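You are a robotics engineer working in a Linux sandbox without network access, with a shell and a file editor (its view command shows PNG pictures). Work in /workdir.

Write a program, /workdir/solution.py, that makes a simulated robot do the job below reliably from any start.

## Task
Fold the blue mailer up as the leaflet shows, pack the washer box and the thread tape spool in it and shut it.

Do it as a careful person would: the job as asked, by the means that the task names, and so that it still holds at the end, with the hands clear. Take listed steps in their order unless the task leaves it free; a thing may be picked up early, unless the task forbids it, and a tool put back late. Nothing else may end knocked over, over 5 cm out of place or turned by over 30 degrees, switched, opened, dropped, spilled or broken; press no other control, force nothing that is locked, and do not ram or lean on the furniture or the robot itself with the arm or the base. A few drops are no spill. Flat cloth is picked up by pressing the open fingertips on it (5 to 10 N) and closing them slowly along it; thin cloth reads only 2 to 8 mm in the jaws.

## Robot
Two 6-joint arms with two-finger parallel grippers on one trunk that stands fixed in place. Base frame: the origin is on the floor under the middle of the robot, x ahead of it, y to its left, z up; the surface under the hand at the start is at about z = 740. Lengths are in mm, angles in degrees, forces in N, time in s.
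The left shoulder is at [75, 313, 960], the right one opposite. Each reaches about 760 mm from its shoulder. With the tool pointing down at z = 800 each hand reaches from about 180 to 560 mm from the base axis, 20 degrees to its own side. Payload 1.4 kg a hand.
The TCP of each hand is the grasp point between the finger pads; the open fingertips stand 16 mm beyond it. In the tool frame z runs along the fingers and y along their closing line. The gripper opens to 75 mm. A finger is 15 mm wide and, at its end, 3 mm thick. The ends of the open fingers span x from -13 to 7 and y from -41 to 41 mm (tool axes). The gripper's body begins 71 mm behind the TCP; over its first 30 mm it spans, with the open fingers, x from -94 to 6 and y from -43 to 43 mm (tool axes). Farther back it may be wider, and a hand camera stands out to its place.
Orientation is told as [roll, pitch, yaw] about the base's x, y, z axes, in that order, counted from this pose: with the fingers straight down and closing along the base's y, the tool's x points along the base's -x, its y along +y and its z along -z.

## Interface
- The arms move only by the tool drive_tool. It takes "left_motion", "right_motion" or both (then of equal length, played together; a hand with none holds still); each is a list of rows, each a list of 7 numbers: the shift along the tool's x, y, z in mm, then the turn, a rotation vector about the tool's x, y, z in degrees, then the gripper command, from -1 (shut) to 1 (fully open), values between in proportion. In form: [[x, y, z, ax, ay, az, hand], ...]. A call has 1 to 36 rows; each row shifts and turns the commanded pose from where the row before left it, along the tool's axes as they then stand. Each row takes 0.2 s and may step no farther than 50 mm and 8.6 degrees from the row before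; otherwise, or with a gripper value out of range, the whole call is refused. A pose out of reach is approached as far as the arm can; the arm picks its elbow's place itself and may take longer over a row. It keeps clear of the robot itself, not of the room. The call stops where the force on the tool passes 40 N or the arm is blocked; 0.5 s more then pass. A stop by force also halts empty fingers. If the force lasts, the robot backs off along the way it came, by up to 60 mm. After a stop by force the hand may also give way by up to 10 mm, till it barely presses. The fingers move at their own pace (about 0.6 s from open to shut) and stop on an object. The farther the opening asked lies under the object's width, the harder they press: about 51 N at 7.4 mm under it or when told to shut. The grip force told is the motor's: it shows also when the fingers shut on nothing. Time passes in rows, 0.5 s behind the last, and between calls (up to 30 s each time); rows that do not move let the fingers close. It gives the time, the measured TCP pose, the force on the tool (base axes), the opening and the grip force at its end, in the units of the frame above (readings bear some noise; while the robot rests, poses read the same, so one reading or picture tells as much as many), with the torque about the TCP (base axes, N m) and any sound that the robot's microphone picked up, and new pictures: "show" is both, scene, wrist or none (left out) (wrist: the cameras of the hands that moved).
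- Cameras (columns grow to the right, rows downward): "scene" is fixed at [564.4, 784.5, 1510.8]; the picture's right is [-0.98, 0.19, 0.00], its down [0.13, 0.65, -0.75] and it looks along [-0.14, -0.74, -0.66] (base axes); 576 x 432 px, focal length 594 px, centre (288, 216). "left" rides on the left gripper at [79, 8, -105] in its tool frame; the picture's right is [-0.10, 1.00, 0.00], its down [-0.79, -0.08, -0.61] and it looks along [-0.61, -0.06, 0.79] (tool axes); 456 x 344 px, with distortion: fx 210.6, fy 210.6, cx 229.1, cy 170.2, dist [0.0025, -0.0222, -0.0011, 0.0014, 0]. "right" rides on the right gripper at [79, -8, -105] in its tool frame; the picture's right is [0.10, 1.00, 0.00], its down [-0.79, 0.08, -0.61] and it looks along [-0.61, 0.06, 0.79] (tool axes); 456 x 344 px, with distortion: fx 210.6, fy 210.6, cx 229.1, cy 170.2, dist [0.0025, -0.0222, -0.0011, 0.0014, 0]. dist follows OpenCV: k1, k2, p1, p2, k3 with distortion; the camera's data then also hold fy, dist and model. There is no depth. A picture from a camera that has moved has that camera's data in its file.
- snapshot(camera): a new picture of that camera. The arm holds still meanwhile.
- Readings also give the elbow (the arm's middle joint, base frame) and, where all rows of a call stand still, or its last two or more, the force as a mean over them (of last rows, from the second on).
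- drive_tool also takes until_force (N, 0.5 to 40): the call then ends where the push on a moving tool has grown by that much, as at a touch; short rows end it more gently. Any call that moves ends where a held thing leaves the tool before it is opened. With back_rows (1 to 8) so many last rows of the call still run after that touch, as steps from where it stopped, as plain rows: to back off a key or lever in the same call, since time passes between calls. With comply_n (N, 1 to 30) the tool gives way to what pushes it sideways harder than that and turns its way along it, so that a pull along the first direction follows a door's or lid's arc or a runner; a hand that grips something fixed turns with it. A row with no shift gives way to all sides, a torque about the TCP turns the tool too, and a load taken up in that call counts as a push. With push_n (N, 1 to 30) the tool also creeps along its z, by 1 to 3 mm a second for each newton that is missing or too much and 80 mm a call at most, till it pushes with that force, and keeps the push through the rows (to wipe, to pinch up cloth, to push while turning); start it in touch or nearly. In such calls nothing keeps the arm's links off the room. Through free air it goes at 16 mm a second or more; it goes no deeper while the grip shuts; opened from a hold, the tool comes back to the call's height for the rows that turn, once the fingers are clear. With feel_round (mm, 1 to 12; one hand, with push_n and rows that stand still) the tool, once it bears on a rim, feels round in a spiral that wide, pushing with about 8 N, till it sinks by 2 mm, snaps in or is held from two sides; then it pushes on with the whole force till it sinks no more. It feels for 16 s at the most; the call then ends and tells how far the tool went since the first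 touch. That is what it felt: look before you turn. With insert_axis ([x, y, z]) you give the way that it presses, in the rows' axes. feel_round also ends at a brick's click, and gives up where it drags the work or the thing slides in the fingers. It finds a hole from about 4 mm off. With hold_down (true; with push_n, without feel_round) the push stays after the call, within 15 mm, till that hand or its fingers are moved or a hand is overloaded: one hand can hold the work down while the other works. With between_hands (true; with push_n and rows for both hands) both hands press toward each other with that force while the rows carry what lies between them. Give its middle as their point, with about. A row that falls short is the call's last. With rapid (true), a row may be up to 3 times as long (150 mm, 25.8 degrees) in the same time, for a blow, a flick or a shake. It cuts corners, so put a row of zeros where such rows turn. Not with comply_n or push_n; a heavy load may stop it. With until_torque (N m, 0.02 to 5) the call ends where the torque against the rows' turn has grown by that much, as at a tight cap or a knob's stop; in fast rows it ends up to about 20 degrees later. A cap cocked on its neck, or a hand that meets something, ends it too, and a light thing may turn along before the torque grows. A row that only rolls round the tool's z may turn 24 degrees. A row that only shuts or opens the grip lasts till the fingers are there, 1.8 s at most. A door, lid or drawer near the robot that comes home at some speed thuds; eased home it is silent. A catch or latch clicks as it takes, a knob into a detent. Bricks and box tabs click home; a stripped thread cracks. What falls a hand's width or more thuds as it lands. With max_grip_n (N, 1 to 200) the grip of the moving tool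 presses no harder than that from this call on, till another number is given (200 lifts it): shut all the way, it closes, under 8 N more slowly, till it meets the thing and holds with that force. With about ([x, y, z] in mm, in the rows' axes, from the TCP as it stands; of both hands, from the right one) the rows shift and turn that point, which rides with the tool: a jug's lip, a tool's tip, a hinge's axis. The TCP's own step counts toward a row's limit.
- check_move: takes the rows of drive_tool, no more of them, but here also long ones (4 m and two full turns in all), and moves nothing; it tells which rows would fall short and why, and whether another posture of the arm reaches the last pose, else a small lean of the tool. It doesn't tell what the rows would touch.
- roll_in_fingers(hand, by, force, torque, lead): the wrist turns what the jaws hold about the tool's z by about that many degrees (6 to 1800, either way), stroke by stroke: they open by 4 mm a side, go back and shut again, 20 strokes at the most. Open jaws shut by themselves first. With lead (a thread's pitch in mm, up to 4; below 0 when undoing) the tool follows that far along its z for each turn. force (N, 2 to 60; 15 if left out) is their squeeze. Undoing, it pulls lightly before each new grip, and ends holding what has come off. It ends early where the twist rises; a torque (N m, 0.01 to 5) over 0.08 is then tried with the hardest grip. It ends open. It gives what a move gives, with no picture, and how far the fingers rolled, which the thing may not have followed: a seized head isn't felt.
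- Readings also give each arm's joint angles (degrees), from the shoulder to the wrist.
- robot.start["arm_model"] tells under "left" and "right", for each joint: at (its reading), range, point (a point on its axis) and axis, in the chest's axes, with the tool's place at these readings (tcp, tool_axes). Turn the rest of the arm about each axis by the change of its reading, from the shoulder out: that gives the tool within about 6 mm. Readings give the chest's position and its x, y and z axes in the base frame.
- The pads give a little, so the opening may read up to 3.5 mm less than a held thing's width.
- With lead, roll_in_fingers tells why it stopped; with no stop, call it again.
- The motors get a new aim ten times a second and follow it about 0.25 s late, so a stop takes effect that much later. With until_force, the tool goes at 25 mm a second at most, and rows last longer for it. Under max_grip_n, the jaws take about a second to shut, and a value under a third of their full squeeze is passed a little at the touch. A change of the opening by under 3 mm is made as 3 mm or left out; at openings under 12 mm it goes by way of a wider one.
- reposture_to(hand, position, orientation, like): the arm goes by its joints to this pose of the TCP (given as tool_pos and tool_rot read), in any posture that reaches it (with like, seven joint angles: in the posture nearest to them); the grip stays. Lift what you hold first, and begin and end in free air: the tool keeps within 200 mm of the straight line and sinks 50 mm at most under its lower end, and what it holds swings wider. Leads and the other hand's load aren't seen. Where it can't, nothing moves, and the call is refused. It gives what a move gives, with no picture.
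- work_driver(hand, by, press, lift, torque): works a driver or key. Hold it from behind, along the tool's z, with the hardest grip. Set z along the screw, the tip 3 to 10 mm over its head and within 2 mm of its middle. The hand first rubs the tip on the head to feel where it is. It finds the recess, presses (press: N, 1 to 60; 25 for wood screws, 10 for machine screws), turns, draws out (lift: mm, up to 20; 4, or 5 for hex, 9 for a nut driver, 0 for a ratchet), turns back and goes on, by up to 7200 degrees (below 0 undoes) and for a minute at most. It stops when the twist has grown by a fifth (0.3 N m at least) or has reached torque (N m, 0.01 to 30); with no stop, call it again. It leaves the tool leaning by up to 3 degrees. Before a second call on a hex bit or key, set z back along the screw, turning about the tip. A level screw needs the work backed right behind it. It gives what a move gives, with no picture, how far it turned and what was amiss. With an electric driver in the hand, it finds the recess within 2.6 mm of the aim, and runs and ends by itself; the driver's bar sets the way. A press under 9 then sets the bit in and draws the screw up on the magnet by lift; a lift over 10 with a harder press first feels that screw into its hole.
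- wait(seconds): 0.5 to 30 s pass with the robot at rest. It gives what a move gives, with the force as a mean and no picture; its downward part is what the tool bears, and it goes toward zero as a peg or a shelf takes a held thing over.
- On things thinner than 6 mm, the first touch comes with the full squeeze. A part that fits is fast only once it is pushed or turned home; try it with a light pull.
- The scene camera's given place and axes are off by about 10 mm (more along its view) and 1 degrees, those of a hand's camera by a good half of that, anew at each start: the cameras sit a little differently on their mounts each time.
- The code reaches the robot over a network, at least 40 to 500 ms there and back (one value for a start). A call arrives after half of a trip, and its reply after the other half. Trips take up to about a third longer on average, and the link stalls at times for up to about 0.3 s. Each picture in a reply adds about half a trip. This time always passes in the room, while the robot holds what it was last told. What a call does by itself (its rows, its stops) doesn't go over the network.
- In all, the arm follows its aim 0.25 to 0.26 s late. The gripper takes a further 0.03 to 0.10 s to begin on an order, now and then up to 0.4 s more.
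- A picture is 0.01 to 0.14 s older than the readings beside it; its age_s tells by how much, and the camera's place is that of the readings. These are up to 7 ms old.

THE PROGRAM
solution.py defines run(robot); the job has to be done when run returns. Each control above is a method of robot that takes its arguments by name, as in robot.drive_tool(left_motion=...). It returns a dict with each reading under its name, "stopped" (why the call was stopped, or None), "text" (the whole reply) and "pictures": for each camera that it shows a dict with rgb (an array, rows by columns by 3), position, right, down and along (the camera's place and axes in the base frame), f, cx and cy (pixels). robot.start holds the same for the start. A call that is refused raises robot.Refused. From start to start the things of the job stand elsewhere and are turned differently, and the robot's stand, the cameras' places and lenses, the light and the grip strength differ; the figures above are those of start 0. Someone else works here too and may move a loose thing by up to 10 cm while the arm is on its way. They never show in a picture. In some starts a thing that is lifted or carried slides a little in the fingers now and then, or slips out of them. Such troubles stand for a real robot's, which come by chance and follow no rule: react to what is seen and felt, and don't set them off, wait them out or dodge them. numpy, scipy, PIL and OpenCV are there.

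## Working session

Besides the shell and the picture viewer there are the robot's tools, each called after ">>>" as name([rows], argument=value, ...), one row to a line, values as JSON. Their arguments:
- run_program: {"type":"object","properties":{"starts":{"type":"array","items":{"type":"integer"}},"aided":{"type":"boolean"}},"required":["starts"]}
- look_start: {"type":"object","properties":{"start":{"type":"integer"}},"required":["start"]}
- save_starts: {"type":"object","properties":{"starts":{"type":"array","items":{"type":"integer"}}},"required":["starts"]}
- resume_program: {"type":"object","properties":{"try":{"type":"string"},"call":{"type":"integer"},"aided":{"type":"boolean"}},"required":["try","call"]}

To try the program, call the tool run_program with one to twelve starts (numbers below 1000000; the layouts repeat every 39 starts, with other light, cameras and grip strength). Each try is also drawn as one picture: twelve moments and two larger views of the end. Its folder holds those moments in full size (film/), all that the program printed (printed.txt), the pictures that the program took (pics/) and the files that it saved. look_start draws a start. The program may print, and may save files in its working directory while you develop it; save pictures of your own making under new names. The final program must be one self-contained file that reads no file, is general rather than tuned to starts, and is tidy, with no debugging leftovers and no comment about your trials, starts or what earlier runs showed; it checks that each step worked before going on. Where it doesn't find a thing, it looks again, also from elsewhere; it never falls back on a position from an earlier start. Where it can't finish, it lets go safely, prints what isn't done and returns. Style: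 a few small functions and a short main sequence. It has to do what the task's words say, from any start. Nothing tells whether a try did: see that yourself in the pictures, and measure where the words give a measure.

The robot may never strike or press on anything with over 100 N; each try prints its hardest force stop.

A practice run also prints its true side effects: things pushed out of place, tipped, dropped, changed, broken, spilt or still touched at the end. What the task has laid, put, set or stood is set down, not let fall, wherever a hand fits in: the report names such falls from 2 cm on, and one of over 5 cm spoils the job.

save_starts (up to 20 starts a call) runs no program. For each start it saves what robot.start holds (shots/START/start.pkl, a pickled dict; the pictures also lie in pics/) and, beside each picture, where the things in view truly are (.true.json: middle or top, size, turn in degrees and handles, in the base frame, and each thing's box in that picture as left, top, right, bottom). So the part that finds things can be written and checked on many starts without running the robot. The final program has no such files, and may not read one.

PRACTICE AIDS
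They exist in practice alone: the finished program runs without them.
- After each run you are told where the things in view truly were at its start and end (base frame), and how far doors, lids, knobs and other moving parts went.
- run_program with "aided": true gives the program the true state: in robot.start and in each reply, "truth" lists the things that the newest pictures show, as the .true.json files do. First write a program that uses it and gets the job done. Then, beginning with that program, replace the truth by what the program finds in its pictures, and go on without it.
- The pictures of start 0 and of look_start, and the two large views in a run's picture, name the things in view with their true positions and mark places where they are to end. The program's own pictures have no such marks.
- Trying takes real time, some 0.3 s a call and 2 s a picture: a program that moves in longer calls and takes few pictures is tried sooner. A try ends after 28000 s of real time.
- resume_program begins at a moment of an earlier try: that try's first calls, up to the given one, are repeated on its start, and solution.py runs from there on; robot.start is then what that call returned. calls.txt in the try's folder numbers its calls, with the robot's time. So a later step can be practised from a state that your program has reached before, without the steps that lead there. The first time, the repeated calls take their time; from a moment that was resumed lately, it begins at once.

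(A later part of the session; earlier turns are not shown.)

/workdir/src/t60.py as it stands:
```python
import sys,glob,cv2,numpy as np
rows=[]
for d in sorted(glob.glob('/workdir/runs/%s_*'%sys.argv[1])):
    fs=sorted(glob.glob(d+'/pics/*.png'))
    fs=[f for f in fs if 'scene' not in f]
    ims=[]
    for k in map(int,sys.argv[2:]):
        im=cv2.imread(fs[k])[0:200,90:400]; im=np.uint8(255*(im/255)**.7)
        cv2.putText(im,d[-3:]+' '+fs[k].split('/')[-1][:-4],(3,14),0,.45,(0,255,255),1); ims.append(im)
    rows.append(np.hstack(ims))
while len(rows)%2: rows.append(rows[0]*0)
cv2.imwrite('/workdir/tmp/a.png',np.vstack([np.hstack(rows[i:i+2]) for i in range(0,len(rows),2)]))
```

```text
truly, parts that move: blue mailer right inner wall turns from 90 (shut) to 0 (open) degrees: 0 at the start, 0 to 110.1 on the way, 86.5 at the end; blue mailer right wall top turns from 90 (shut) to 0 (open) degrees: 0 at the start, -0.4 to 98.5 on the way, 92.8 at the end; blue mailer right outer wall turns from 90 (shut) to 0 (open) degrees: -0 at the start, -1.2 to 90.4 on the way, 89.5 at the end; blue mailer right back ear turns from 90 (shut) to 0 (open) degrees: 0 at the start, -4.7 to 151.4 on the way, 89.5 at the end; blue mailer right front ear turns from 90 (shut) to 0 (open) degrees: -0 at the start, -3.5 to 149.8 on the way, 89.5 at the end; blue mailer right lid wing turns from 90 (shut) to 0 (open) degrees: 0 at the start, -2 to 162.6 on the way, 95.8 at the end; blue mailer back wall turns from 90 (shut) to 0 (open) degrees: -0 at the start, -0.1 to 137.6 on the way, 91.3 at the end; blue mailer front wall turns from 90 (shut) to 0 (open) degrees: 0 at the start, 0 to 137.3 on the way, 89.3 at the end
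The mailer is folded, packed and shut.
```

```bash
cd /workdir; python3 src/t60.py 085 -14 -13
```

```text
(no output)
```

View /workdir/tmp/a.png

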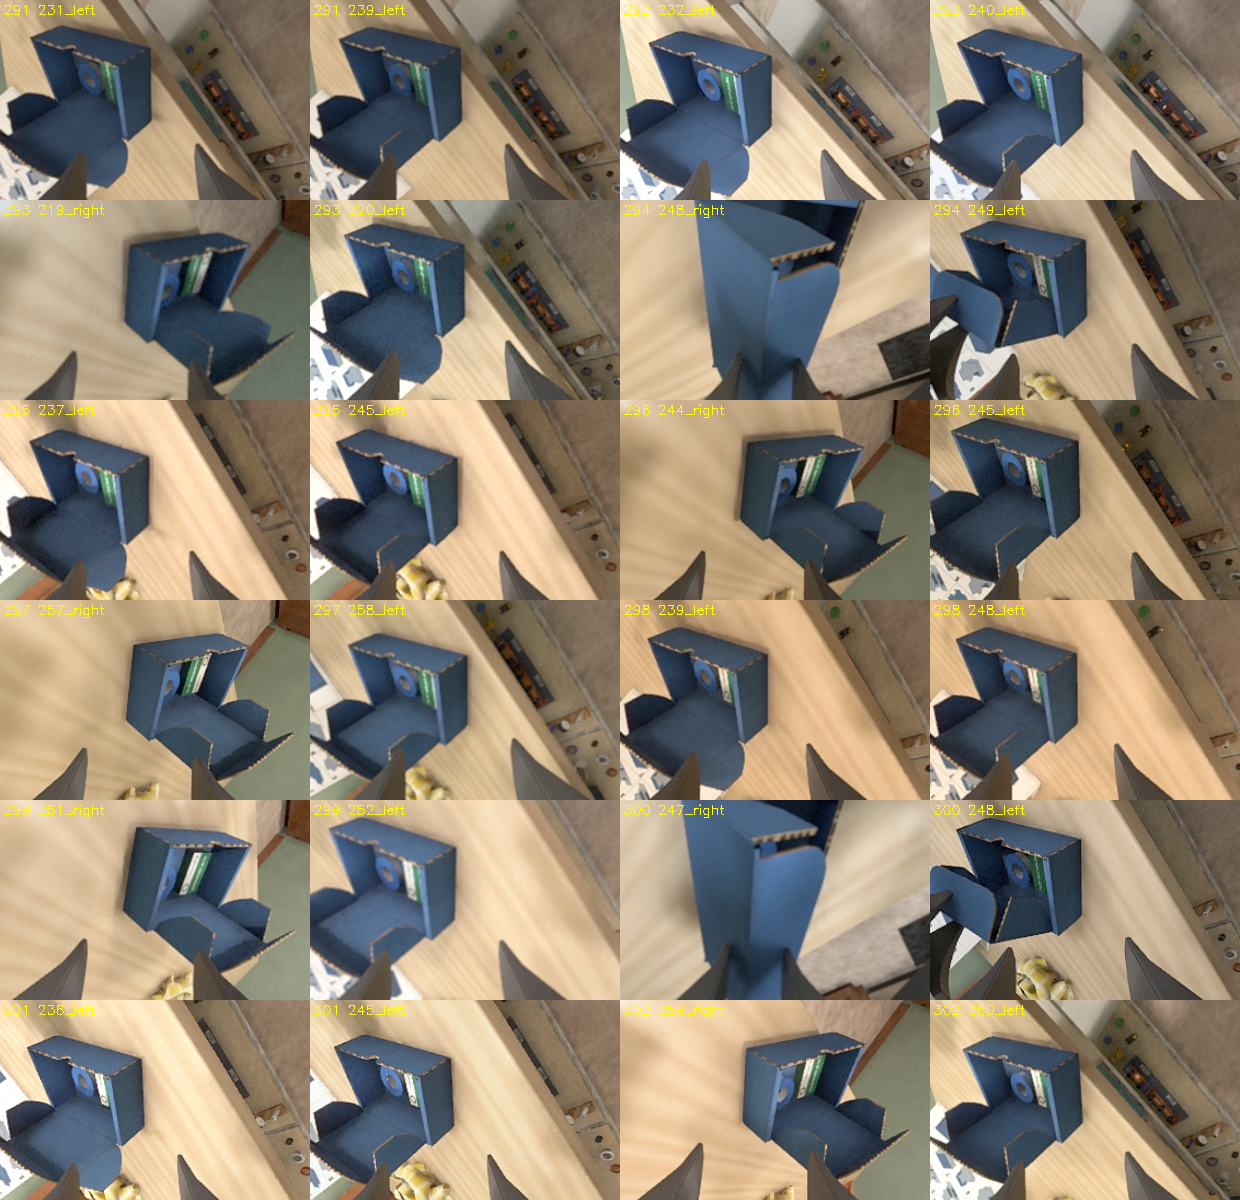

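>>> run_program(starts=[303,304,305,306,307,308,309,310,311,312,313,314], aided=false)

```text
start 303: the program ran to its end; ended at 663 s after 228 calls; force stops 0; side effects: none; picture: runs/086_start303/film.png
truly, at the start (base frame, mm): blue mailer middle [416.0, -2.0, 741.0], turned -166.0 degrees; washer box middle [624.0, 252.0, 749.0], turned -45.0 degrees; blue mailer inside top [417.0, -6.0, 743.0], turned -166.0 degrees; thread tape spool middle [690.0, 181.0, 748.0], turned 46.0 degrees; blue mailer right back ear middle [330.0, -107.0, 741.0], turned to 0.0 degrees (shut 90.0, open 0.0); blue mailer right outer wall middle [302.0, -30.0, 741.0], turned to -0.0 degrees (shut 90.0, open 0.0); blue mailer right wall top middle [271.0, -37.0, 741.0], turned to 0.0 degrees (shut 90.0, open 0.0); blue mailer right inner wall middle [240.0, -45.0, 741.0], turned to 0.0 degrees (shut 90.0, open 0.0); blue mailer right lid wing middle [359.0, -186.0, 741.0], turned to 0.0 degrees (shut 90.0, open 0.0); blue mailer back wall middle [436.0, -83.0, 741.0], turned to -0.0 degrees (shut 90.0, open 0.0); blue mailer right front ear middle [292.0, 52.0, 741.0], turned to -0.0 degrees (shut 90.0, open 0.0); blue mailer front wall middle [397.0, 78.0, 741.0], turned to 0.0 degrees (shut 90.0, open 0.0); blue mailer lid middle [455.0, -162.0, 741.0], turned to -0.0 degrees (shut 90.0, open 0.0); blue mailer left front ear middle [503.0, 103.0, 741.0], turned to -0.0 degrees (shut 90.0, open 0.0); blue mailer tuck flap middle [473.0, -238.0, 741.0], turned to -0.0 degrees (shut 90.0, open 0.0); blue mailer left back ear middle [541.0, -56.0, 741.0], turned to 0.0 degrees (shut 90.0, open 0.0)
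truly, at the end (base frame, mm): blue mailer right wall top middle [396.0, -86.0, 799.0], turned to 92.7 degrees (shut 90.0, open 0.0); blue mailer left wall top middle [400.0, 85.0, 799.0], turned to 91.6 degrees (shut 90.0, open 0.0); blue mailer right outer wall middle [396.0, -89.0, 771.0], turned to 89.5 degrees (shut 90.0, open 0.0); blue mailer left outer wall middle [400.0, 88.0, 771.0], turned to 89.5 degrees (shut 90.0, open 0.0); blue mailer right inner wall middle [396.0, -82.0, 771.0], turned to 86.6 degrees (shut 90.0, open 0.0); blue mailer right lid wing middle [397.0, -76.0, 776.0], turned to 94.0 degrees (shut 90.0, open 0.0); blue mailer left inner wall middle [399.0, 81.0, 771.0], turned to 87.7 degrees (shut 90.0, open 0.0); blue mailer left lid wing middle [400.0, 75.0, 776.0], turned to 93.7 degrees (shut 90.0, open 0.0); blue mailer lid middle [398.0, -1.0, 797.0], turned to 91.3 degrees (shut 90.0, open 0.0); blue mailer front wall middle [344.0, 0.0, 770.0], turned to 89.2 degrees (shut 90.0, open 0.0); blue mailer back wall middle [451.0, -2.0, 771.0], turned to 91.2 degrees (shut 90.0, open 0.0)
truly, parts that move: blue mailer right back ear turns from 90 (shut) to 0 (open) degrees: 0 at the start, -5.4 to 153.2 on the way, 89.5 at the end; blue mailer right outer wall turns from 90 (shut) to 0 (open) degrees: -0 at the start, -0 to 90.4 on the way, 89.5 at the end; blue mailer right wall top turns from 90 (shut) to 0 (open) degrees: 0 at the start, -0.4 to 99.3 on the way, 92.7 at the end; blue mailer right inner wall turns from 90 (shut) to 0 (open) degrees: 0 at the start, 0 to 111.4 on the way, 86.6 at the end; blue mailer right lid wing turns from 90 (shut) to 0 (open) degrees: 0 at the start, -2.4 to 162.3 on the way, 94 at the end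; blue mailer back wall turns from 90 (shut) to 0 (open) degrees: -0 at the start, -0 to 137.7 on the way, 91.2 at the end; blue mailer right front ear turns from 90 (shut) to 0 (open) degrees: -0 at the start, -4.2 to 152.7 on the way, 89.5 at the end; blue mailer front wall turns from 90 (shut) to 0 (open) degrees: 0 at the start, 0 to 137.8 on the way, 89.2 at the end
The mailer is folded, packed and shut.

start 304: the program ran to its end; ended at 620 s after 217 calls; force stops 0; side effects: none; picture: runs/086_start304/film.png
truly, at the start (base frame, mm): blue mailer middle [354.0, -127.0, 741.0], turned -173.0 degrees; washer box middle [492.0, 89.0, 749.0], turned 22.0 degrees; blue mailer inside top [355.0, -131.0, 743.0], turned -173.0 degrees; thread tape spool middle [602.0, -34.0, 748.0], turned 54.0 degrees; blue mailer back wall middle [364.0, -210.0, 741.0], turned to -0.0 degrees (shut 90.0, open 0.0); blue mailer right back ear middle [256.0, -221.0, 741.0], turned to 0.0 degrees (shut 90.0, open 0.0); blue mailer lid middle [374.0, -291.0, 741.0], turned to -0.0 degrees (shut 90.0, open 0.0); blue mailer right outer wall middle [237.0, -141.0, 741.0], turned to -0.0 degrees (shut 90.0, open 0.0); blue mailer left back ear middle [472.0, -195.0, 741.0], turned to 0.0 degrees (shut 90.0, open 0.0); blue mailer front wall middle [344.0, -45.0, 741.0], turned to 0.0 degrees (shut 90.0, open 0.0); blue mailer right lid wing middle [276.0, -303.0, 741.0], turned to 0.0 degrees (shut 90.0, open 0.0); blue mailer left outer wall middle [471.0, -113.0, 741.0], turned to -0.0 degrees (shut 90.0, open 0.0); blue mailer right wall top middle [205.0, -145.0, 741.0], turned to 0.0 degrees (shut 90.0, open 0.0); blue mailer left lid wing middle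 [471.0, -279.0, 741.0], turned to 0.0 degrees (shut 90.0, open 0.0); blue mailer right front ear middle [237.0, -59.0, 741.0], turned to -0.0 degrees (shut 90.0, open 0.0); blue mailer left wall top middle [503.0, -109.0, 741.0], turned to 0.0 degrees (shut 90.0, open 0.0)
truly, at the end (base frame, mm): blue mailer left wall top middle [387.0, 76.0, 799.0], turned to 92.3 degrees (shut 90.0, open 0.0); blue mailer right wall top middle [379.0, -94.0, 799.0], turned to 92.9 degrees (shut 90.0, open 0.0); blue mailer left outer wall middle [388.0, 80.0, 771.0], turned to 89.5 degrees (shut 90.0, open 0.0); blue mailer left inner wall middle [387.0, 72.0, 771.0], turned to 87.0 degrees (shut 90.0, open 0.0); blue mailer left lid wing middle [388.0, 66.0, 776.0], turned to 95.1 degrees (shut 90.0, open 0.0); blue mailer right outer wall middle [379.0, -97.0, 771.0], turned to 89.5 degrees (shut 90.0, open 0.0); blue mailer right inner wall middle [379.0, -90.0, 771.0], turned to 86.4 degrees (shut 90.0, open 0.0); blue mailer right lid wing middle [380.0, -84.0, 776.0], turned to 94.9 degrees (shut 90.0, open 0.0); blue mailer lid middle [384.0, -9.0, 797.0], turned to 91.4 degrees (shut 90.0, open 0.0); blue mailer front wall middle [329.0, -6.0, 770.0], turned to 89.3 degrees (shut 90.0, open 0.0); blue mailer back wall middle [437.0, -12.0, 771.0], turned to 91.1 degrees (shut 90.0, open 0.0); leaflet middle [678.0, -458.0, 873.0], turned -136.0 degrees
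truly, parts that move: blue mailer back wall turns from 90 (shut) to 0 (open) degrees: -0 at the start, -0 to 137.1 on the way, 91.1 at the end; blue mailer right back ear turns from 90 (shut) to 0 (open) degrees: 0 at the start, -3.5 to 159.1 on the way, 89.5 at the end; blue mailer lid turns from 90 (shut) to 0 (open) degrees: -0 at the start, -1.1 to 91.4 on the way, 91.4 at the end; blue mailer right outer wall turns from 90 (shut) to 0 (open) degrees: -0 at the start, -1.1 to 90.5 on the way, 89.5 at the end; blue mailer left back ear turns from 90 (shut) to 0 (open) degrees: 0 at the start, -1.2 to 152.9 on the way, 89.5 at the end; blue mailer front wall turns from 90 (shut) to 0 (open) degrees: 0 at the start, 0 to 137.7 on the way, 89.3 at the end; blue mailer right lid wing turns from 90 (shut) to 0 (open) degrees: 0 at the start, -1.2 to 164.2 on the way, 94.9 at the end; blue mailer left outer wall turns from 90 (shut) to 0 (open) degrees: -0 at the start, -0.1 to 90.4 on the way, 89.5 at the end
The mailer is folded, packed and shut.

start 305: the program ran to its end; ended at 632 s after 229 calls; force stops 0; side effects: none; picture: runs/086_start305/film.png
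truly, at the start (base frame, mm): blue mailer middle [312.0, -102.0, 741.0], turned -172.0 degrees; washer box middle [504.0, 159.0, 749.0], turned -178.0 degrees; blue mailer inside top [312.0, -106.0, 743.0], turned -172.0 degrees; thread tape spool middle [612.0, 77.0, 748.0], turned 40.0 degrees; blue mailer back wall middle [324.0, -184.0, 741.0], turned to -0.0 degrees (shut 90.0, open 0.0); blue mailer front wall middle [300.0, -20.0, 741.0], turned to 0.0 degrees (shut 90.0, open 0.0); blue mailer right back ear middle [216.0, -198.0, 741.0], turned to 0.0 degrees (shut 90.0, open 0.0); blue mailer right outer wall middle [195.0, -119.0, 741.0], turned to -0.0 degrees (shut 90.0, open 0.0); blue mailer left back ear middle [431.0, -167.0, 741.0], turned to 0.0 degrees (shut 90.0, open 0.0); blue mailer left outer wall middle [428.0, -85.0, 741.0], turned to -0.0 degrees (shut 90.0, open 0.0); blue mailer lid middle [335.0, -265.0, 741.0], turned to -0.0 degrees (shut 90.0, open 0.0); blue mailer right wall top middle [163.0, -123.0, 741.0], turned to 0.0 degrees (shut 90.0, open 0.0); blue mailer right front ear middle [193.0, -37.0, 741.0], turned to -0.0 degrees (shut 90.0, open 0.0); blue mailer left wall top middle [460.0, -80.0, 741.0], turned to 0.0 degrees (shut 90.0, open 0.0); blue mailer left front ear middle [407.0, -6.0, 741.0], turned to -0.0 degrees (shut 90.0, open 0.0); blue mailer right lid wing middle [238.0, -279.0, 741.0], turned to 0.0 degrees (shut 90.0, open 0.0)
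truly, at the end (base frame, mm): blue mailer right wall top middle [377.0, -85.0, 799.0], turned to 92.8 degrees (shut 90.0, open 0.0); blue mailer left wall top middle [384.0, 86.0, 799.0], turned to 92.6 degrees (shut 90.0, open 0.0); blue mailer right outer wall middle [377.0, -88.0, 771.0], turned to 89.5 degrees (shut 90.0, open 0.0); blue mailer right inner wall middle [377.0, -81.0, 771.0], turned to 86.5 degrees (shut 90.0, open 0.0); blue mailer right lid wing middle [378.0, -75.0, 776.0], turned to 94.7 degrees (shut 90.0, open 0.0); blue mailer left outer wall middle [385.0, 89.0, 771.0], turned to 89.5 degrees (shut 90.0, open 0.0); blue mailer left inner wall middle [384.0, 82.0, 771.0], turned to 86.7 degrees (shut 90.0, open 0.0); blue mailer left lid wing middle [385.0, 76.0, 776.0], turned to 93.8 degrees (shut 90.0, open 0.0); blue mailer lid middle [381.0, 1.0, 797.0], turned to 91.4 degrees (shut 90.0, open 0.0); blue mailer front wall middle [326.0, 3.0, 770.0], turned to 89.3 degrees (shut 90.0, open 0.0); blue mailer back wall middle [434.0, -2.0, 771.0], turned to 91.1 degrees (shut 90.0, open 0.0); leaflet middle [714.0, -388.0, 873.0], turned -114.0 degrees
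truly, parts that move: blue mailer back wall turns from 90 (shut) to 0 (open) degrees: -0 at the start, -0 to 137.5 on the way, 91.1 at the end; blue mailer front wall turns from 90 (shut) to 0 (open) degrees: 0 at the start, 0 to 138.1 on the way, 89.3 at the end; blue mailer right back ear turns from 90 (shut) to 0 (open) degrees: 0 at the start, -3.6 to 154.8 on the way, 89.5 at the end; blue mailer right outer wall turns from 90 (shut) to 0 (open) degrees: -0 at the start, -0.6 to 90.4 on the way, 89.5 at the end; blue mailer left back ear turns from 90 (shut) to 0 (open) degrees: 0 at the start, -1.2 to 150.4 on the way, 89.5 at the end; blue mailer left outer wall turns from 90 (shut) to 0 (open) degrees: -0 at the start, -0 to 90.4 on the way, 89.5 at the end; blue mailer lid turns from 90 (shut) to 0 (open) degrees: -0 at the start, -2.1 to 91.4 on the way, 91.4 at the end; blue mailer right wall top turns from 90 (shut) to 0 (open) degrees: 0 at the start, -0.1 to 99.2 on the way, 92.8 at the end
The mailer is folded, packed and shut.

start 306: the program ran to its end; ended at 708 s after 209 calls; force stops 0; side effects: none; picture: runs/086_start306/film.png
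truly, at the start (base frame, mm): blue mailer middle [437.0, 83.0, 741.0], turned -90.0 degrees; washer box middle [489.0, 586.0, 749.0], turned 142.0 degrees; blue mailer inside top [441.0, 83.0, 743.0], turned -90.0 degrees; thread tape spool middle [429.0, 409.0, 748.0], turned 73.0 degrees; blue mailer right inner wall middle [436.0, -98.0, 741.0], turned to 0.0 degrees (shut 90.0, open 0.0); blue mailer right wall top middle [436.0, -67.0, 741.0], turned to 0.0 degrees (shut 90.0, open 0.0); blue mailer right front ear middle [355.0, -25.0, 741.0], turned to -0.0 degrees (shut 90.0, open 0.0); blue mailer right outer wall middle [436.0, -34.0, 741.0], turned to -0.0 degrees (shut 90.0, open 0.0); blue mailer right back ear middle [518.0, -26.0, 741.0], turned to 0.0 degrees (shut 90.0, open 0.0)
truly, at the end (base frame, mm): blue mailer middle [426.0, 1.0, 741.0], turned -89.0 degrees; washer box middle [489.0, 586.0, 749.0], turned 142.0 degrees; blue mailer inside top [430.0, 1.0, 743.0], turned -89.0 degrees; thread tape spool middle [429.0, 409.0, 748.0], turned 73.0 degrees; blue mailer right wall top middle [427.0, -123.0, 791.0], turned to 27.0 degrees (shut 90.0, open 0.0); blue mailer right inner wall middle [427.0, -97.0, 806.0], turned to 75.9 degrees (shut 90.0, open 0.0); blue mailer left front ear middle [387.0, 94.0, 773.0], turned to 67.9 degrees (shut 90.0, open 0.0); blue mailer right front ear middle [390.0, -85.0, 773.0], turned to 89.2 degrees (shut 90.0, open 0.0); blue mailer left wall top middle [424.0, 144.0, 746.0], turned to 154.6 degrees (shut 90.0, open 0.0); blue mailer right outer wall middle [427.0, -105.0, 765.0], turned to 53.2 degrees (shut 90.0, open 0.0); blue mailer right lid wing middle [501.0, -96.0, 851.0], turned to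 1.2 degrees (shut 90.0, open 0.0); blue mailer left lid wing middle [499.0, 100.0, 851.0], turned to 0.0 degrees (shut 90.0, open 0.0); blue mailer left outer wall middle [425.0, 118.0, 743.0], turned to 3.5 degrees (shut 90.0, open 0.0); blue mailer left inner wall middle [425.0, 112.0, 746.0], turned to 25.0 degrees (shut 90.0, open 0.0); blue mailer right back ear middle [462.0, -84.0, 773.0], turned to 89.7 degrees (shut 90.0, open 0.0); blue mailer left back ear middle [461.0, 88.0, 773.0], turned to 86.9 degrees (shut 90.0, open 0.0)
truly, parts that move: blue mailer right inner wall turns from 90 (shut) to 0 (open) degrees: 0 at the start, 0 to 128.3 on the way, 75.9 at the end; blue mailer right wall top turns from 90 (shut) to 0 (open) degrees: 0 at the start, -18.2 to 66.4 on the way, 27 at the end; blue mailer right front ear turns from 90 (shut) to 0 (open) degrees: -0 at the start, -5.1 to 151.6 on the way, 89.2 at the end; blue mailer right outer wall turns from 90 (shut) to 0 (open) degrees: -0 at the start, -0 to 92.7 on the way, 53.2 at the end; blue mailer right back ear turns from 90 (shut) to 0 (open) degrees: 0 at the start, -3.7 to 152.8 on the way, 89.7 at the end; blue mailer left inner wall turns from 90 (shut) to 0 (open) degrees: 0 at the start, 0 to 27.2 on the way, 25 at the end; blue mailer left wall top turns from 90 (shut) to 0 (open) degrees: 0 at the start, -0.2 to 154.9 on the way, 154.6 at the end; blue mailer left front ear turns from 90 (shut) to 0 (open) degrees: -0 at the start, -5.1 to 147.8 on the way, 67.9 at the end
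Gave up locking the right side: the side has sprung open. Not done: locking the right side, packing the thread tape spool, packing the washer box, folding the right wing, folding the flap, folding the left wing, shutting the lid.

start 307: the program ran to its end; ended at 663 s after 229 calls; force stops 0; side effects: none; picture: runs/086_start307/film.png
truly, at the start (base frame, mm): blue mailer middle [306.0, -292.0, 741.0], turned -122.0 degrees; washer box middle [435.0, 47.0, 749.0], turned 131.0 degrees; blue mailer inside top [309.0, -294.0, 743.0], turned -122.0 degrees; thread tape spool middle [553.0, 10.0, 748.0], turned 69.0 degrees; blue mailer front wall middle [235.0, -248.0, 741.0], turned to 0.0 degrees (shut 90.0, open 0.0); blue mailer left outer wall middle [368.0, -192.0, 741.0], turned to -0.0 degrees (shut 90.0, open 0.0); blue mailer back wall middle [376.0, -336.0, 741.0], turned to -0.0 degrees (shut 90.0, open 0.0); blue mailer left front ear middle [294.0, -156.0, 741.0], turned to -0.0 degrees (shut 90.0, open 0.0); blue mailer right outer wall middle [243.0, -391.0, 741.0], turned to -0.0 degrees (shut 90.0, open 0.0); blue mailer right front ear middle [179.0, -341.0, 741.0], turned to -0.0 degrees (shut 90.0, open 0.0); blue mailer left wall top middle [385.0, -164.0, 741.0], turned to 0.0 degrees (shut 90.0, open 0.0); blue mailer left back ear middle [432.0, -243.0, 741.0], turned to 0.0 degrees (shut 90.0, open 0.0); blue mailer right back ear middle [317.0, -427.0, 741.0], turned to 0.0 degrees (shut 90.0, open 0.0); blue mailer right wall top middle [226.0, -419.0, 741.0], turned to 0.0 degrees (shut 90.0, open 0.0); blue mailer left inner wall middle [402.0, -138.0, 741.0], turned to 0.0 degrees (shut 90.0, open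 0.0); blue mailer lid middle [445.0, -379.0, 741.0], turned to -0.0 degrees (shut 90.0, open 0.0)
truly, at the end (base frame, mm): blue mailer left wall top middle [380.0, 74.0, 799.0], turned to 92.4 degrees (shut 90.0, open 0.0); blue mailer right wall top middle [353.0, -94.0, 799.0], turned to 92.8 degrees (shut 90.0, open 0.0); blue mailer left outer wall middle [380.0, 77.0, 771.0], turned to 89.5 degrees (shut 90.0, open 0.0); blue mailer left lid wing middle [379.0, 65.0, 776.0], turned to 92.6 degrees (shut 90.0, open 0.0); blue mailer left inner wall middle [379.0, 70.0, 771.0], turned to 86.9 degrees (shut 90.0, open 0.0); blue mailer right outer wall middle [352.0, -97.0, 771.0], turned to 89.5 degrees (shut 90.0, open 0.0); blue mailer right inner wall middle [353.0, -90.0, 771.0], turned to 86.5 degrees (shut 90.0, open 0.0); blue mailer right lid wing middle [355.0, -85.0, 776.0], turned to 94.5 degrees (shut 90.0, open 0.0); blue mailer lid middle [367.0, -10.0, 797.0], turned to 91.3 degrees (shut 90.0, open 0.0); blue mailer front wall middle [313.0, -1.0, 770.0], turned to 89.2 degrees (shut 90.0, open 0.0); blue mailer back wall middle [419.0, -18.0, 771.0], turned to 91.2 degrees (shut 90.0, open 0.0)
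truly, parts that move: blue mailer front wall turns from 90 (shut) to 0 (open) degrees: 0 at the start, 0 to 137.8 on the way, 89.2 at the end; blue mailer left outer wall turns from 90 (shut) to 0 (open) degrees: -0 at the start, -0 to 90.5 on the way, 89.5 at the end; blue mailer back wall turns from 90 (shut) to 0 (open) degrees: -0 at the start, -0 to 137.5 on the way, 91.2 at the end; blue mailer left front ear turns from 90 (shut) to 0 (open) degrees: -0 at the start, -4.2 to 144.3 on the way, 89.5 at the end; blue mailer right outer wall turns from 90 (shut) to 0 (open) degrees: -0 at the start, -0.7 to 90.4 on the way, 89.5 at the end; blue mailer right front ear turns from 90 (shut) to 0 (open) degrees: -0 at the start, -4.2 to 152.4 on the way, 89.5 at the end; blue mailer left wall top turns from 90 (shut) to 0 (open) degrees: 0 at the start, -0.3 to 94.1 on the way, 92.4 at the end; blue mailer left back ear turns from 90 (shut) to 0 (open) degrees: 0 at the start, -1.2 to 149 on the way, 89.5 at the end
The mailer is folded, packed and shut.

start 308: the program ran to its end; ended at 707 s after 238 calls; force stops 0; side effects: none; picture: runs/086_start308/film.png
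truly, at the start (base frame, mm): blue mailer middle [297.0, -203.0, 741.0], turned -148.0 degrees; washer box middle [425.0, 130.0, 749.0], turned 151.0 degrees; blue mailer inside top [299.0, -206.0, 743.0], turned -148.0 degrees; thread tape spool middle [554.0, 86.0, 748.0], turned 65.0 degrees; blue mailer back wall middle [340.0, -274.0, 741.0], turned to -0.0 degrees (shut 90.0, open 0.0); blue mailer right back ear middle [247.0, -329.0, 741.0], turned to 0.0 degrees (shut 90.0, open 0.0); blue mailer right outer wall middle [197.0, -264.0, 741.0], turned to -0.0 degrees (shut 90.0, open 0.0); blue mailer lid middle [383.0, -343.0, 741.0], turned to -0.0 degrees (shut 90.0, open 0.0); blue mailer right wall top middle [169.0, -281.0, 741.0], turned to 0.0 degrees (shut 90.0, open 0.0); blue mailer front wall middle [253.0, -132.0, 741.0], turned to 0.0 degrees (shut 90.0, open 0.0); blue mailer right lid wing middle [300.0, -395.0, 741.0], turned to 0.0 degrees (shut 90.0, open 0.0); blue mailer left back ear middle [432.0, -215.0, 741.0], turned to 0.0 degrees (shut 90.0, open 0.0); blue mailer left outer wall middle [397.0, -141.0, 741.0], turned to -0.0 degrees (shut 90.0, open 0.0); blue mailer right front ear middle [161.0, -190.0, 741.0], turned to -0.0 degrees (shut 90.0, open 0.0); blue mailer right inner wall middle [142.0, -298.0, 741.0], turned to 0.0 degrees (shut 90.0, open 0.0); blue mailer left lid wing middle [467.0, -292.0, 741.0], turned to 0.0 degrees (shut 90.0, open 0.0)
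truly, at the end (base frame, mm): blue mailer left wall top middle [383.0, 103.0, 799.0], turned to 92.6 degrees (shut 90.0, open 0.0); blue mailer right wall top middle [379.0, -68.0, 799.0], turned to 92.9 degrees (shut 90.0, open 0.0); blue mailer left outer wall middle [383.0, 106.0, 771.0], turned to 89.5 degrees (shut 90.0, open 0.0); blue mailer left lid wing middle [383.0, 93.0, 776.0], turned to 93.7 degrees (shut 90.0, open 0.0); blue mailer left inner wall middle [383.0, 99.0, 771.0], turned to 86.7 degrees (shut 90.0, open 0.0); blue mailer right outer wall middle [379.0, -71.0, 771.0], turned to 89.5 degrees (shut 90.0, open 0.0); blue mailer right inner wall middle [379.0, -64.0, 771.0], turned to 86.4 degrees (shut 90.0, open 0.0); blue mailer right lid wing middle [380.0, -57.0, 776.0], turned to 95.3 degrees (shut 90.0, open 0.0); blue mailer lid middle [381.0, 18.0, 797.0], turned to 91.3 degrees (shut 90.0, open 0.0); blue mailer front wall middle [326.0, 19.0, 770.0], turned to 89.2 degrees (shut 90.0, open 0.0); blue mailer back wall middle [434.0, 16.0, 771.0], turned to 91.2 degrees (shut 90.0, open 0.0); leaflet middle [621.0, -418.0, 873.0], turned -125.0 degrees; yellow dish towel middle [727.0, -8.0, 769.0], its own corners [[770.0, -126.0, 746.0], [733.0, -24.0, 741.0], [706.0, 82.0, 741.0], [792.0, 14.0, 741.0]], 16% lying open
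truly, parts that move: blue mailer back wall turns from 90 (shut) to 0 (open) degrees: -0 at the start, -0 to 137.3 on the way, 91.2 at the end; blue mailer right back ear turns from 90 (shut) to 0 (open) degrees: 0 at the start, -3.6 to 150.6 on the way, 89.5 at the end; blue mailer right outer wall turns from 90 (shut) to 0 (open) degrees: -0 at the start, -0.1 to 90.4 on the way, 89.5 at the end; blue mailer lid turns from 90 (shut) to 0 (open) degrees: -0 at the start, -1.2 to 91.3 on the way, 91.3 at the end; blue mailer right wall top turns from 90 (shut) to 0 (open) degrees: 0 at the start, -0.3 to 99.1 on the way, 92.9 at the end; blue mailer front wall turns from 90 (shut) to 0 (open) degrees: 0 at the start, 0 to 138.2 on the way, 89.2 at the end; blue mailer right lid wing turns from 90 (shut) to 0 (open) degrees: 0 at the start, -1.6 to 163.2 on the way, 95.3 at the end; blue mailer left back ear turns from 90 (shut) to 0 (open) degrees: 0 at the start, -1.2 to 151.1 on the way, 89.5 at the end
The mailer is folded, packed and shut.

start 309: the program ran to its end; ended at 770 s after 248 calls; force stops 1, the hardest at 40 N; side effects: none; picture: runs/086_start309/film.png
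truly, at the start (base frame, mm): blue mailer middle [421.0, -81.0, 741.0], turned -70.0 degrees; washer box middle [493.0, 200.0, 749.0], turned 89.0 degrees; blue mailer inside top [425.0, -80.0, 743.0], turned -70.0 degrees; thread tape spool middle [637.0, 143.0, 748.0], turned 47.0 degrees; blue mailer right front ear middle [382.0, -211.0, 741.0], turned to -0.0 degrees (shut 90.0, open 0.0); blue mailer front wall middle [344.0, -109.0, 741.0], turned to 0.0 degrees (shut 90.0, open 0.0); blue mailer left inner wall middle [359.0, 90.0, 741.0], turned to 0.0 degrees (shut 90.0, open 0.0); blue mailer right outer wall middle [461.0, -191.0, 741.0], turned to -0.0 degrees (shut 90.0, open 0.0); blue mailer left wall top middle [370.0, 60.0, 741.0], turned to 0.0 degrees (shut 90.0, open 0.0); blue mailer right wall top middle [472.0, -222.0, 741.0], turned to 0.0 degrees (shut 90.0, open 0.0); blue mailer left outer wall middle [381.0, 30.0, 741.0], turned to -0.0 degrees (shut 90.0, open 0.0); blue mailer right inner wall middle [483.0, -252.0, 741.0], turned to 0.0 degrees (shut 90.0, open 0.0); blue mailer left back ear middle [461.0, 49.0, 741.0], turned to 0.0 degrees (shut 90.0, open 0.0); blue mailer left front ear middle [308.0, -7.0, 741.0], turned to -0.0 degrees (shut 90.0, open 0.0); blue mailer right back ear middle [535.0, -155.0, 741.0], turned to 0.0 degrees (shut 90.0, open 0.0); blue mailer back wall middle [499.0, -52.0, 741.0], turned to -0.0 degrees (shut 90.0, open 0.0)
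truly, at the end (base frame, mm): blue mailer middle [406.0, 0.0, 741.0], turned -91.0 degrees; washer box middle [574.0, 268.0, 749.0], turned 175.0 degrees; blue mailer inside top [410.0, 0.0, 743.0], turned -91.0 degrees; thread tape spool middle [676.0, 172.0, 748.0], turned 120.0 degrees; blue mailer right wall top middle [405.0, -125.0, 791.0], turned to 22.5 degrees (shut 90.0, open 0.0); blue mailer right inner wall middle [405.0, -101.0, 808.0], turned to 75.0 degrees (shut 90.0, open 0.0); blue mailer right lid wing middle [481.0, -99.0, 850.0], turned to 0.8 degrees (shut 90.0, open 0.0); blue mailer right front ear middle [370.0, -85.0, 773.0], turned to 88.4 degrees (shut 90.0, open 0.0); blue mailer right outer wall middle [405.0, -106.0, 765.0], turned to 52.8 degrees (shut 90.0, open 0.0); blue mailer left front ear middle [372.0, 85.0, 773.0], turned to 89.3 degrees (shut 90.0, open 0.0); blue mailer left wall top middle [408.0, 143.0, 746.0], turned to 141.6 degrees (shut 90.0, open 0.0); blue mailer left lid wing middle [484.0, 97.0, 850.0], turned to 0.1 degrees (shut 90.0, open 0.0); blue mailer left inner wall middle [408.0, 112.0, 746.0], turned to 39.5 degrees (shut 90.0, open 0.0); blue mailer left outer wall middle [408.0, 117.0, 743.0], turned to 2.7 degrees (shut 90.0, open 0.0); blue mailer right back ear middle [442.0, -86.0, 773.0], turned to 87.8 degrees (shut 90.0, open 0.0); blue mailer left back ear middle [444.0, 87.0, 773.0], turned to 82.8 degrees (shut 90.0, open 0.0)
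truly, parts that move: blue mailer right front ear turns from 90 (shut) to 0 (open) degrees: -0 at the start, -5.8 to 150.7 on the way, 88.4 at the end; blue mailer front wall turns from 90 (shut) to 0 (open) degrees: 0 at the start, 0 to 138.9 on the way, 83.9 at the end; blue mailer left inner wall turns from 90 (shut) to 0 (open) degrees: 0 at the start, -0.1 to 57.4 on the way, 39.5 at the end; blue mailer right outer wall turns from 90 (shut) to 0 (open) degrees: -0 at the start, -0 to 92.8 on the way, 52.8 at the end; blue mailer left wall top turns from 90 (shut) to 0 (open) degrees: 0 at the start, -0.3 to 154.2 on the way, 141.6 at the end; blue mailer right wall top turns from 90 (shut) to 0 (open) degrees: 0 at the start, -12.3 to 67.3 on the way, 22.5 at the end; blue mailer left outer wall turns from 90 (shut) to 0 (open) degrees: -0 at the start, -1.9 to 17.9 on the way, 2.7 at the end; blue mailer right inner wall turns from 90 (shut) to 0 (open) degrees: 0 at the start, 0 to 128.1 on the way, 75 at the end
Gave up locking the right side: the side has sprung open. Not done: locking the right side, packing the thread tape spool, packing the washer box, folding the right wing, folding the flap, folding the left wing, shutting the lid.

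start 310: the program ran to its end; ended at 692 s after 230 calls; force stops 0; side effects: none; picture: runs/086_start310/film.png
truly, at the start (base frame, mm): blue mailer middle [244.0, -131.0, 741.0], turned -135.0 degrees; washer box middle [383.0, 83.0, 749.0], turned 145.0 degrees; blue mailer inside top [247.0, -134.0, 743.0], turned -135.0 degrees; thread tape spool middle [488.0, 42.0, 748.0], turned 45.0 degrees; blue mailer lid middle [361.0, -248.0, 741.0], turned to -0.0 degrees (shut 90.0, open 0.0); blue mailer back wall middle [303.0, -190.0, 741.0], turned to -0.0 degrees (shut 90.0, open 0.0); blue mailer tuck flap middle [415.0, -302.0, 741.0], turned to -0.0 degrees (shut 90.0, open 0.0); blue mailer left lid wing middle [430.0, -179.0, 741.0], turned to 0.0 degrees (shut 90.0, open 0.0); blue mailer right lid wing middle [292.0, -317.0, 741.0], turned to 0.0 degrees (shut 90.0, open 0.0); blue mailer left back ear middle [379.0, -112.0, 741.0], turned to 0.0 degrees (shut 90.0, open 0.0); blue mailer right back ear middle [225.0, -266.0, 741.0], turned to 0.0 degrees (shut 90.0, open 0.0); blue mailer left outer wall middle [327.0, -48.0, 741.0], turned to -0.0 degrees (shut 90.0, open 0.0); blue mailer right outer wall middle [161.0, -214.0, 741.0], turned to -0.0 degrees (shut 90.0, open 0.0); leaflet middle [554.0, -441.0, 873.0], turned -135.0 degrees; blue mailer left wall top middle [350.0, -25.0, 741.0], turned to 0.0 degrees (shut 90.0, open 0.0); blue mailer right wall top middle [138.0, -237.0, 741.0], turned to 0.0 degrees (shut 90.0, open 0.0)
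truly, at the end (base frame, mm): blue mailer right wall top middle [387.0, -74.0, 799.0], turned to 93.0 degrees (shut 90.0, open 0.0); blue mailer left wall top middle [386.0, 96.0, 799.0], turned to 92.7 degrees (shut 90.0, open 0.0); blue mailer right outer wall middle [387.0, -78.0, 771.0], turned to 89.5 degrees (shut 90.0, open 0.0); blue mailer left outer wall middle [386.0, 99.0, 771.0], turned to 89.5 degrees (shut 90.0, open 0.0); blue mailer right inner wall middle [387.0, -70.0, 771.0], turned to 86.3 degrees (shut 90.0, open 0.0); blue mailer right lid wing middle [387.0, -65.0, 776.0], turned to 94.1 degrees (shut 90.0, open 0.0); blue mailer left inner wall middle [386.0, 92.0, 771.0], turned to 86.6 degrees (shut 90.0, open 0.0); blue mailer left lid wing middle [387.0, 86.0, 776.0], turned to 94.8 degrees (shut 90.0, open 0.0); blue mailer lid middle [387.0, 11.0, 797.0], turned to 91.3 degrees (shut 90.0, open 0.0); blue mailer front wall middle [332.0, 11.0, 770.0], turned to 89.2 degrees (shut 90.0, open 0.0); blue mailer back wall middle [440.0, 11.0, 771.0], turned to 91.2 degrees (shut 90.0, open 0.0); leaflet middle [554.0, -441.0, 873.0], turned -135.0 degrees; yellow dish towel middle [693.0, -42.0, 768.0], its own corners [[734.0, -161.0, 746.0], [697.0, -60.0, 741.0], [661.0, 42.0, 741.0], [757.0, -21.0, 741.0]], 16% lying open
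truly, parts that move: blue mailer lid turns from 90 (shut) to 0 (open) degrees: -0 at the start, -1.4 to 91.3 on the way, 91.3 at the end; blue mailer back wall turns from 90 (shut) to 0 (open) degrees: -0 at the start, -0 to 137.6 on the way, 91.2 at the end; blue mailer tuck flap turns from 90 (shut) to 0 (open) degrees: -0 at the start, -1.1 to 124.1 on the way, 88.3 at the end; blue mailer left lid wing turns from 90 (shut) to 0 (open) degrees: 0 at the start, -0.2 to 160.5 on the way, 94.8 at the end; blue mailer right lid wing turns from 90 (shut) to 0 (open) degrees: 0 at the start, -1.7 to 161.5 on the way, 94.1 at the end; blue mailer left back ear turns from 90 (shut) to 0 (open) degrees: 0 at the start, -1.2 to 152.9 on the way, 89.5 at the end; blue mailer right back ear turns from 90 (shut) to 0 (open) degrees: 0 at the start, -3.7 to 152.9 on the way, 89.5 at the end; blue mailer left outer wall turns from 90 (shut) to 0 (open) degrees: -0 at the start, -0 to 90.4 on the way, 89.5 at the end
The mailer is folded, packed and shut.

start 311: the program ran to its end; ended at 745 s after 242 calls; force stops 0; side effects: none; picture: runs/086_start311/film.png
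truly, at the start (base frame, mm): blue mailer middle [322.0, -199.0, 741.0], turned -130.0 degrees; washer box middle [488.0, 138.0, 749.0], turned 106.0 degrees; blue mailer inside top [325.0, -201.0, 743.0], turned -130.0 degrees; thread tape spool middle [595.0, 34.0, 748.0], turned 11.0 degrees; blue mailer back wall middle [386.0, -252.0, 741.0], turned to -0.0 degrees (shut 90.0, open 0.0); blue mailer right back ear middle [314.0, -334.0, 741.0], turned to 0.0 degrees (shut 90.0, open 0.0); blue mailer right lid wing middle [385.0, -380.0, 741.0], turned to 0.0 degrees (shut 90.0, open 0.0); blue mailer lid middle [448.0, -304.0, 741.0], turned to -0.0 degrees (shut 90.0, open 0.0); blue mailer right outer wall middle [246.0, -288.0, 741.0], turned to -0.0 degrees (shut 90.0, open 0.0); blue mailer right wall top middle [225.0, -313.0, 741.0], turned to -0.0 degrees (shut 90.0, open 0.0); blue mailer right inner wall middle [205.0, -337.0, 741.0], turned to 0.0 degrees (shut 90.0, open 0.0); blue mailer left back ear middle [454.0, -168.0, 741.0], turned to 0.0 degrees (shut 90.0, open 0.0); blue mailer right front ear middle [190.0, -229.0, 741.0], turned to -0.0 degrees (shut 90.0, open 0.0); blue mailer front wall middle [259.0, -145.0, 741.0], turned to 0.0 degrees (shut 90.0, open 0.0); blue mailer tuck flap middle [507.0, -355.0, 741.0], turned to -0.0 degrees (shut 90.0, open 0.0); blue mailer left lid wing middle [511.0, -230.0, 741.0], turned to 0.0 degrees (shut 90.0, open 0.0)
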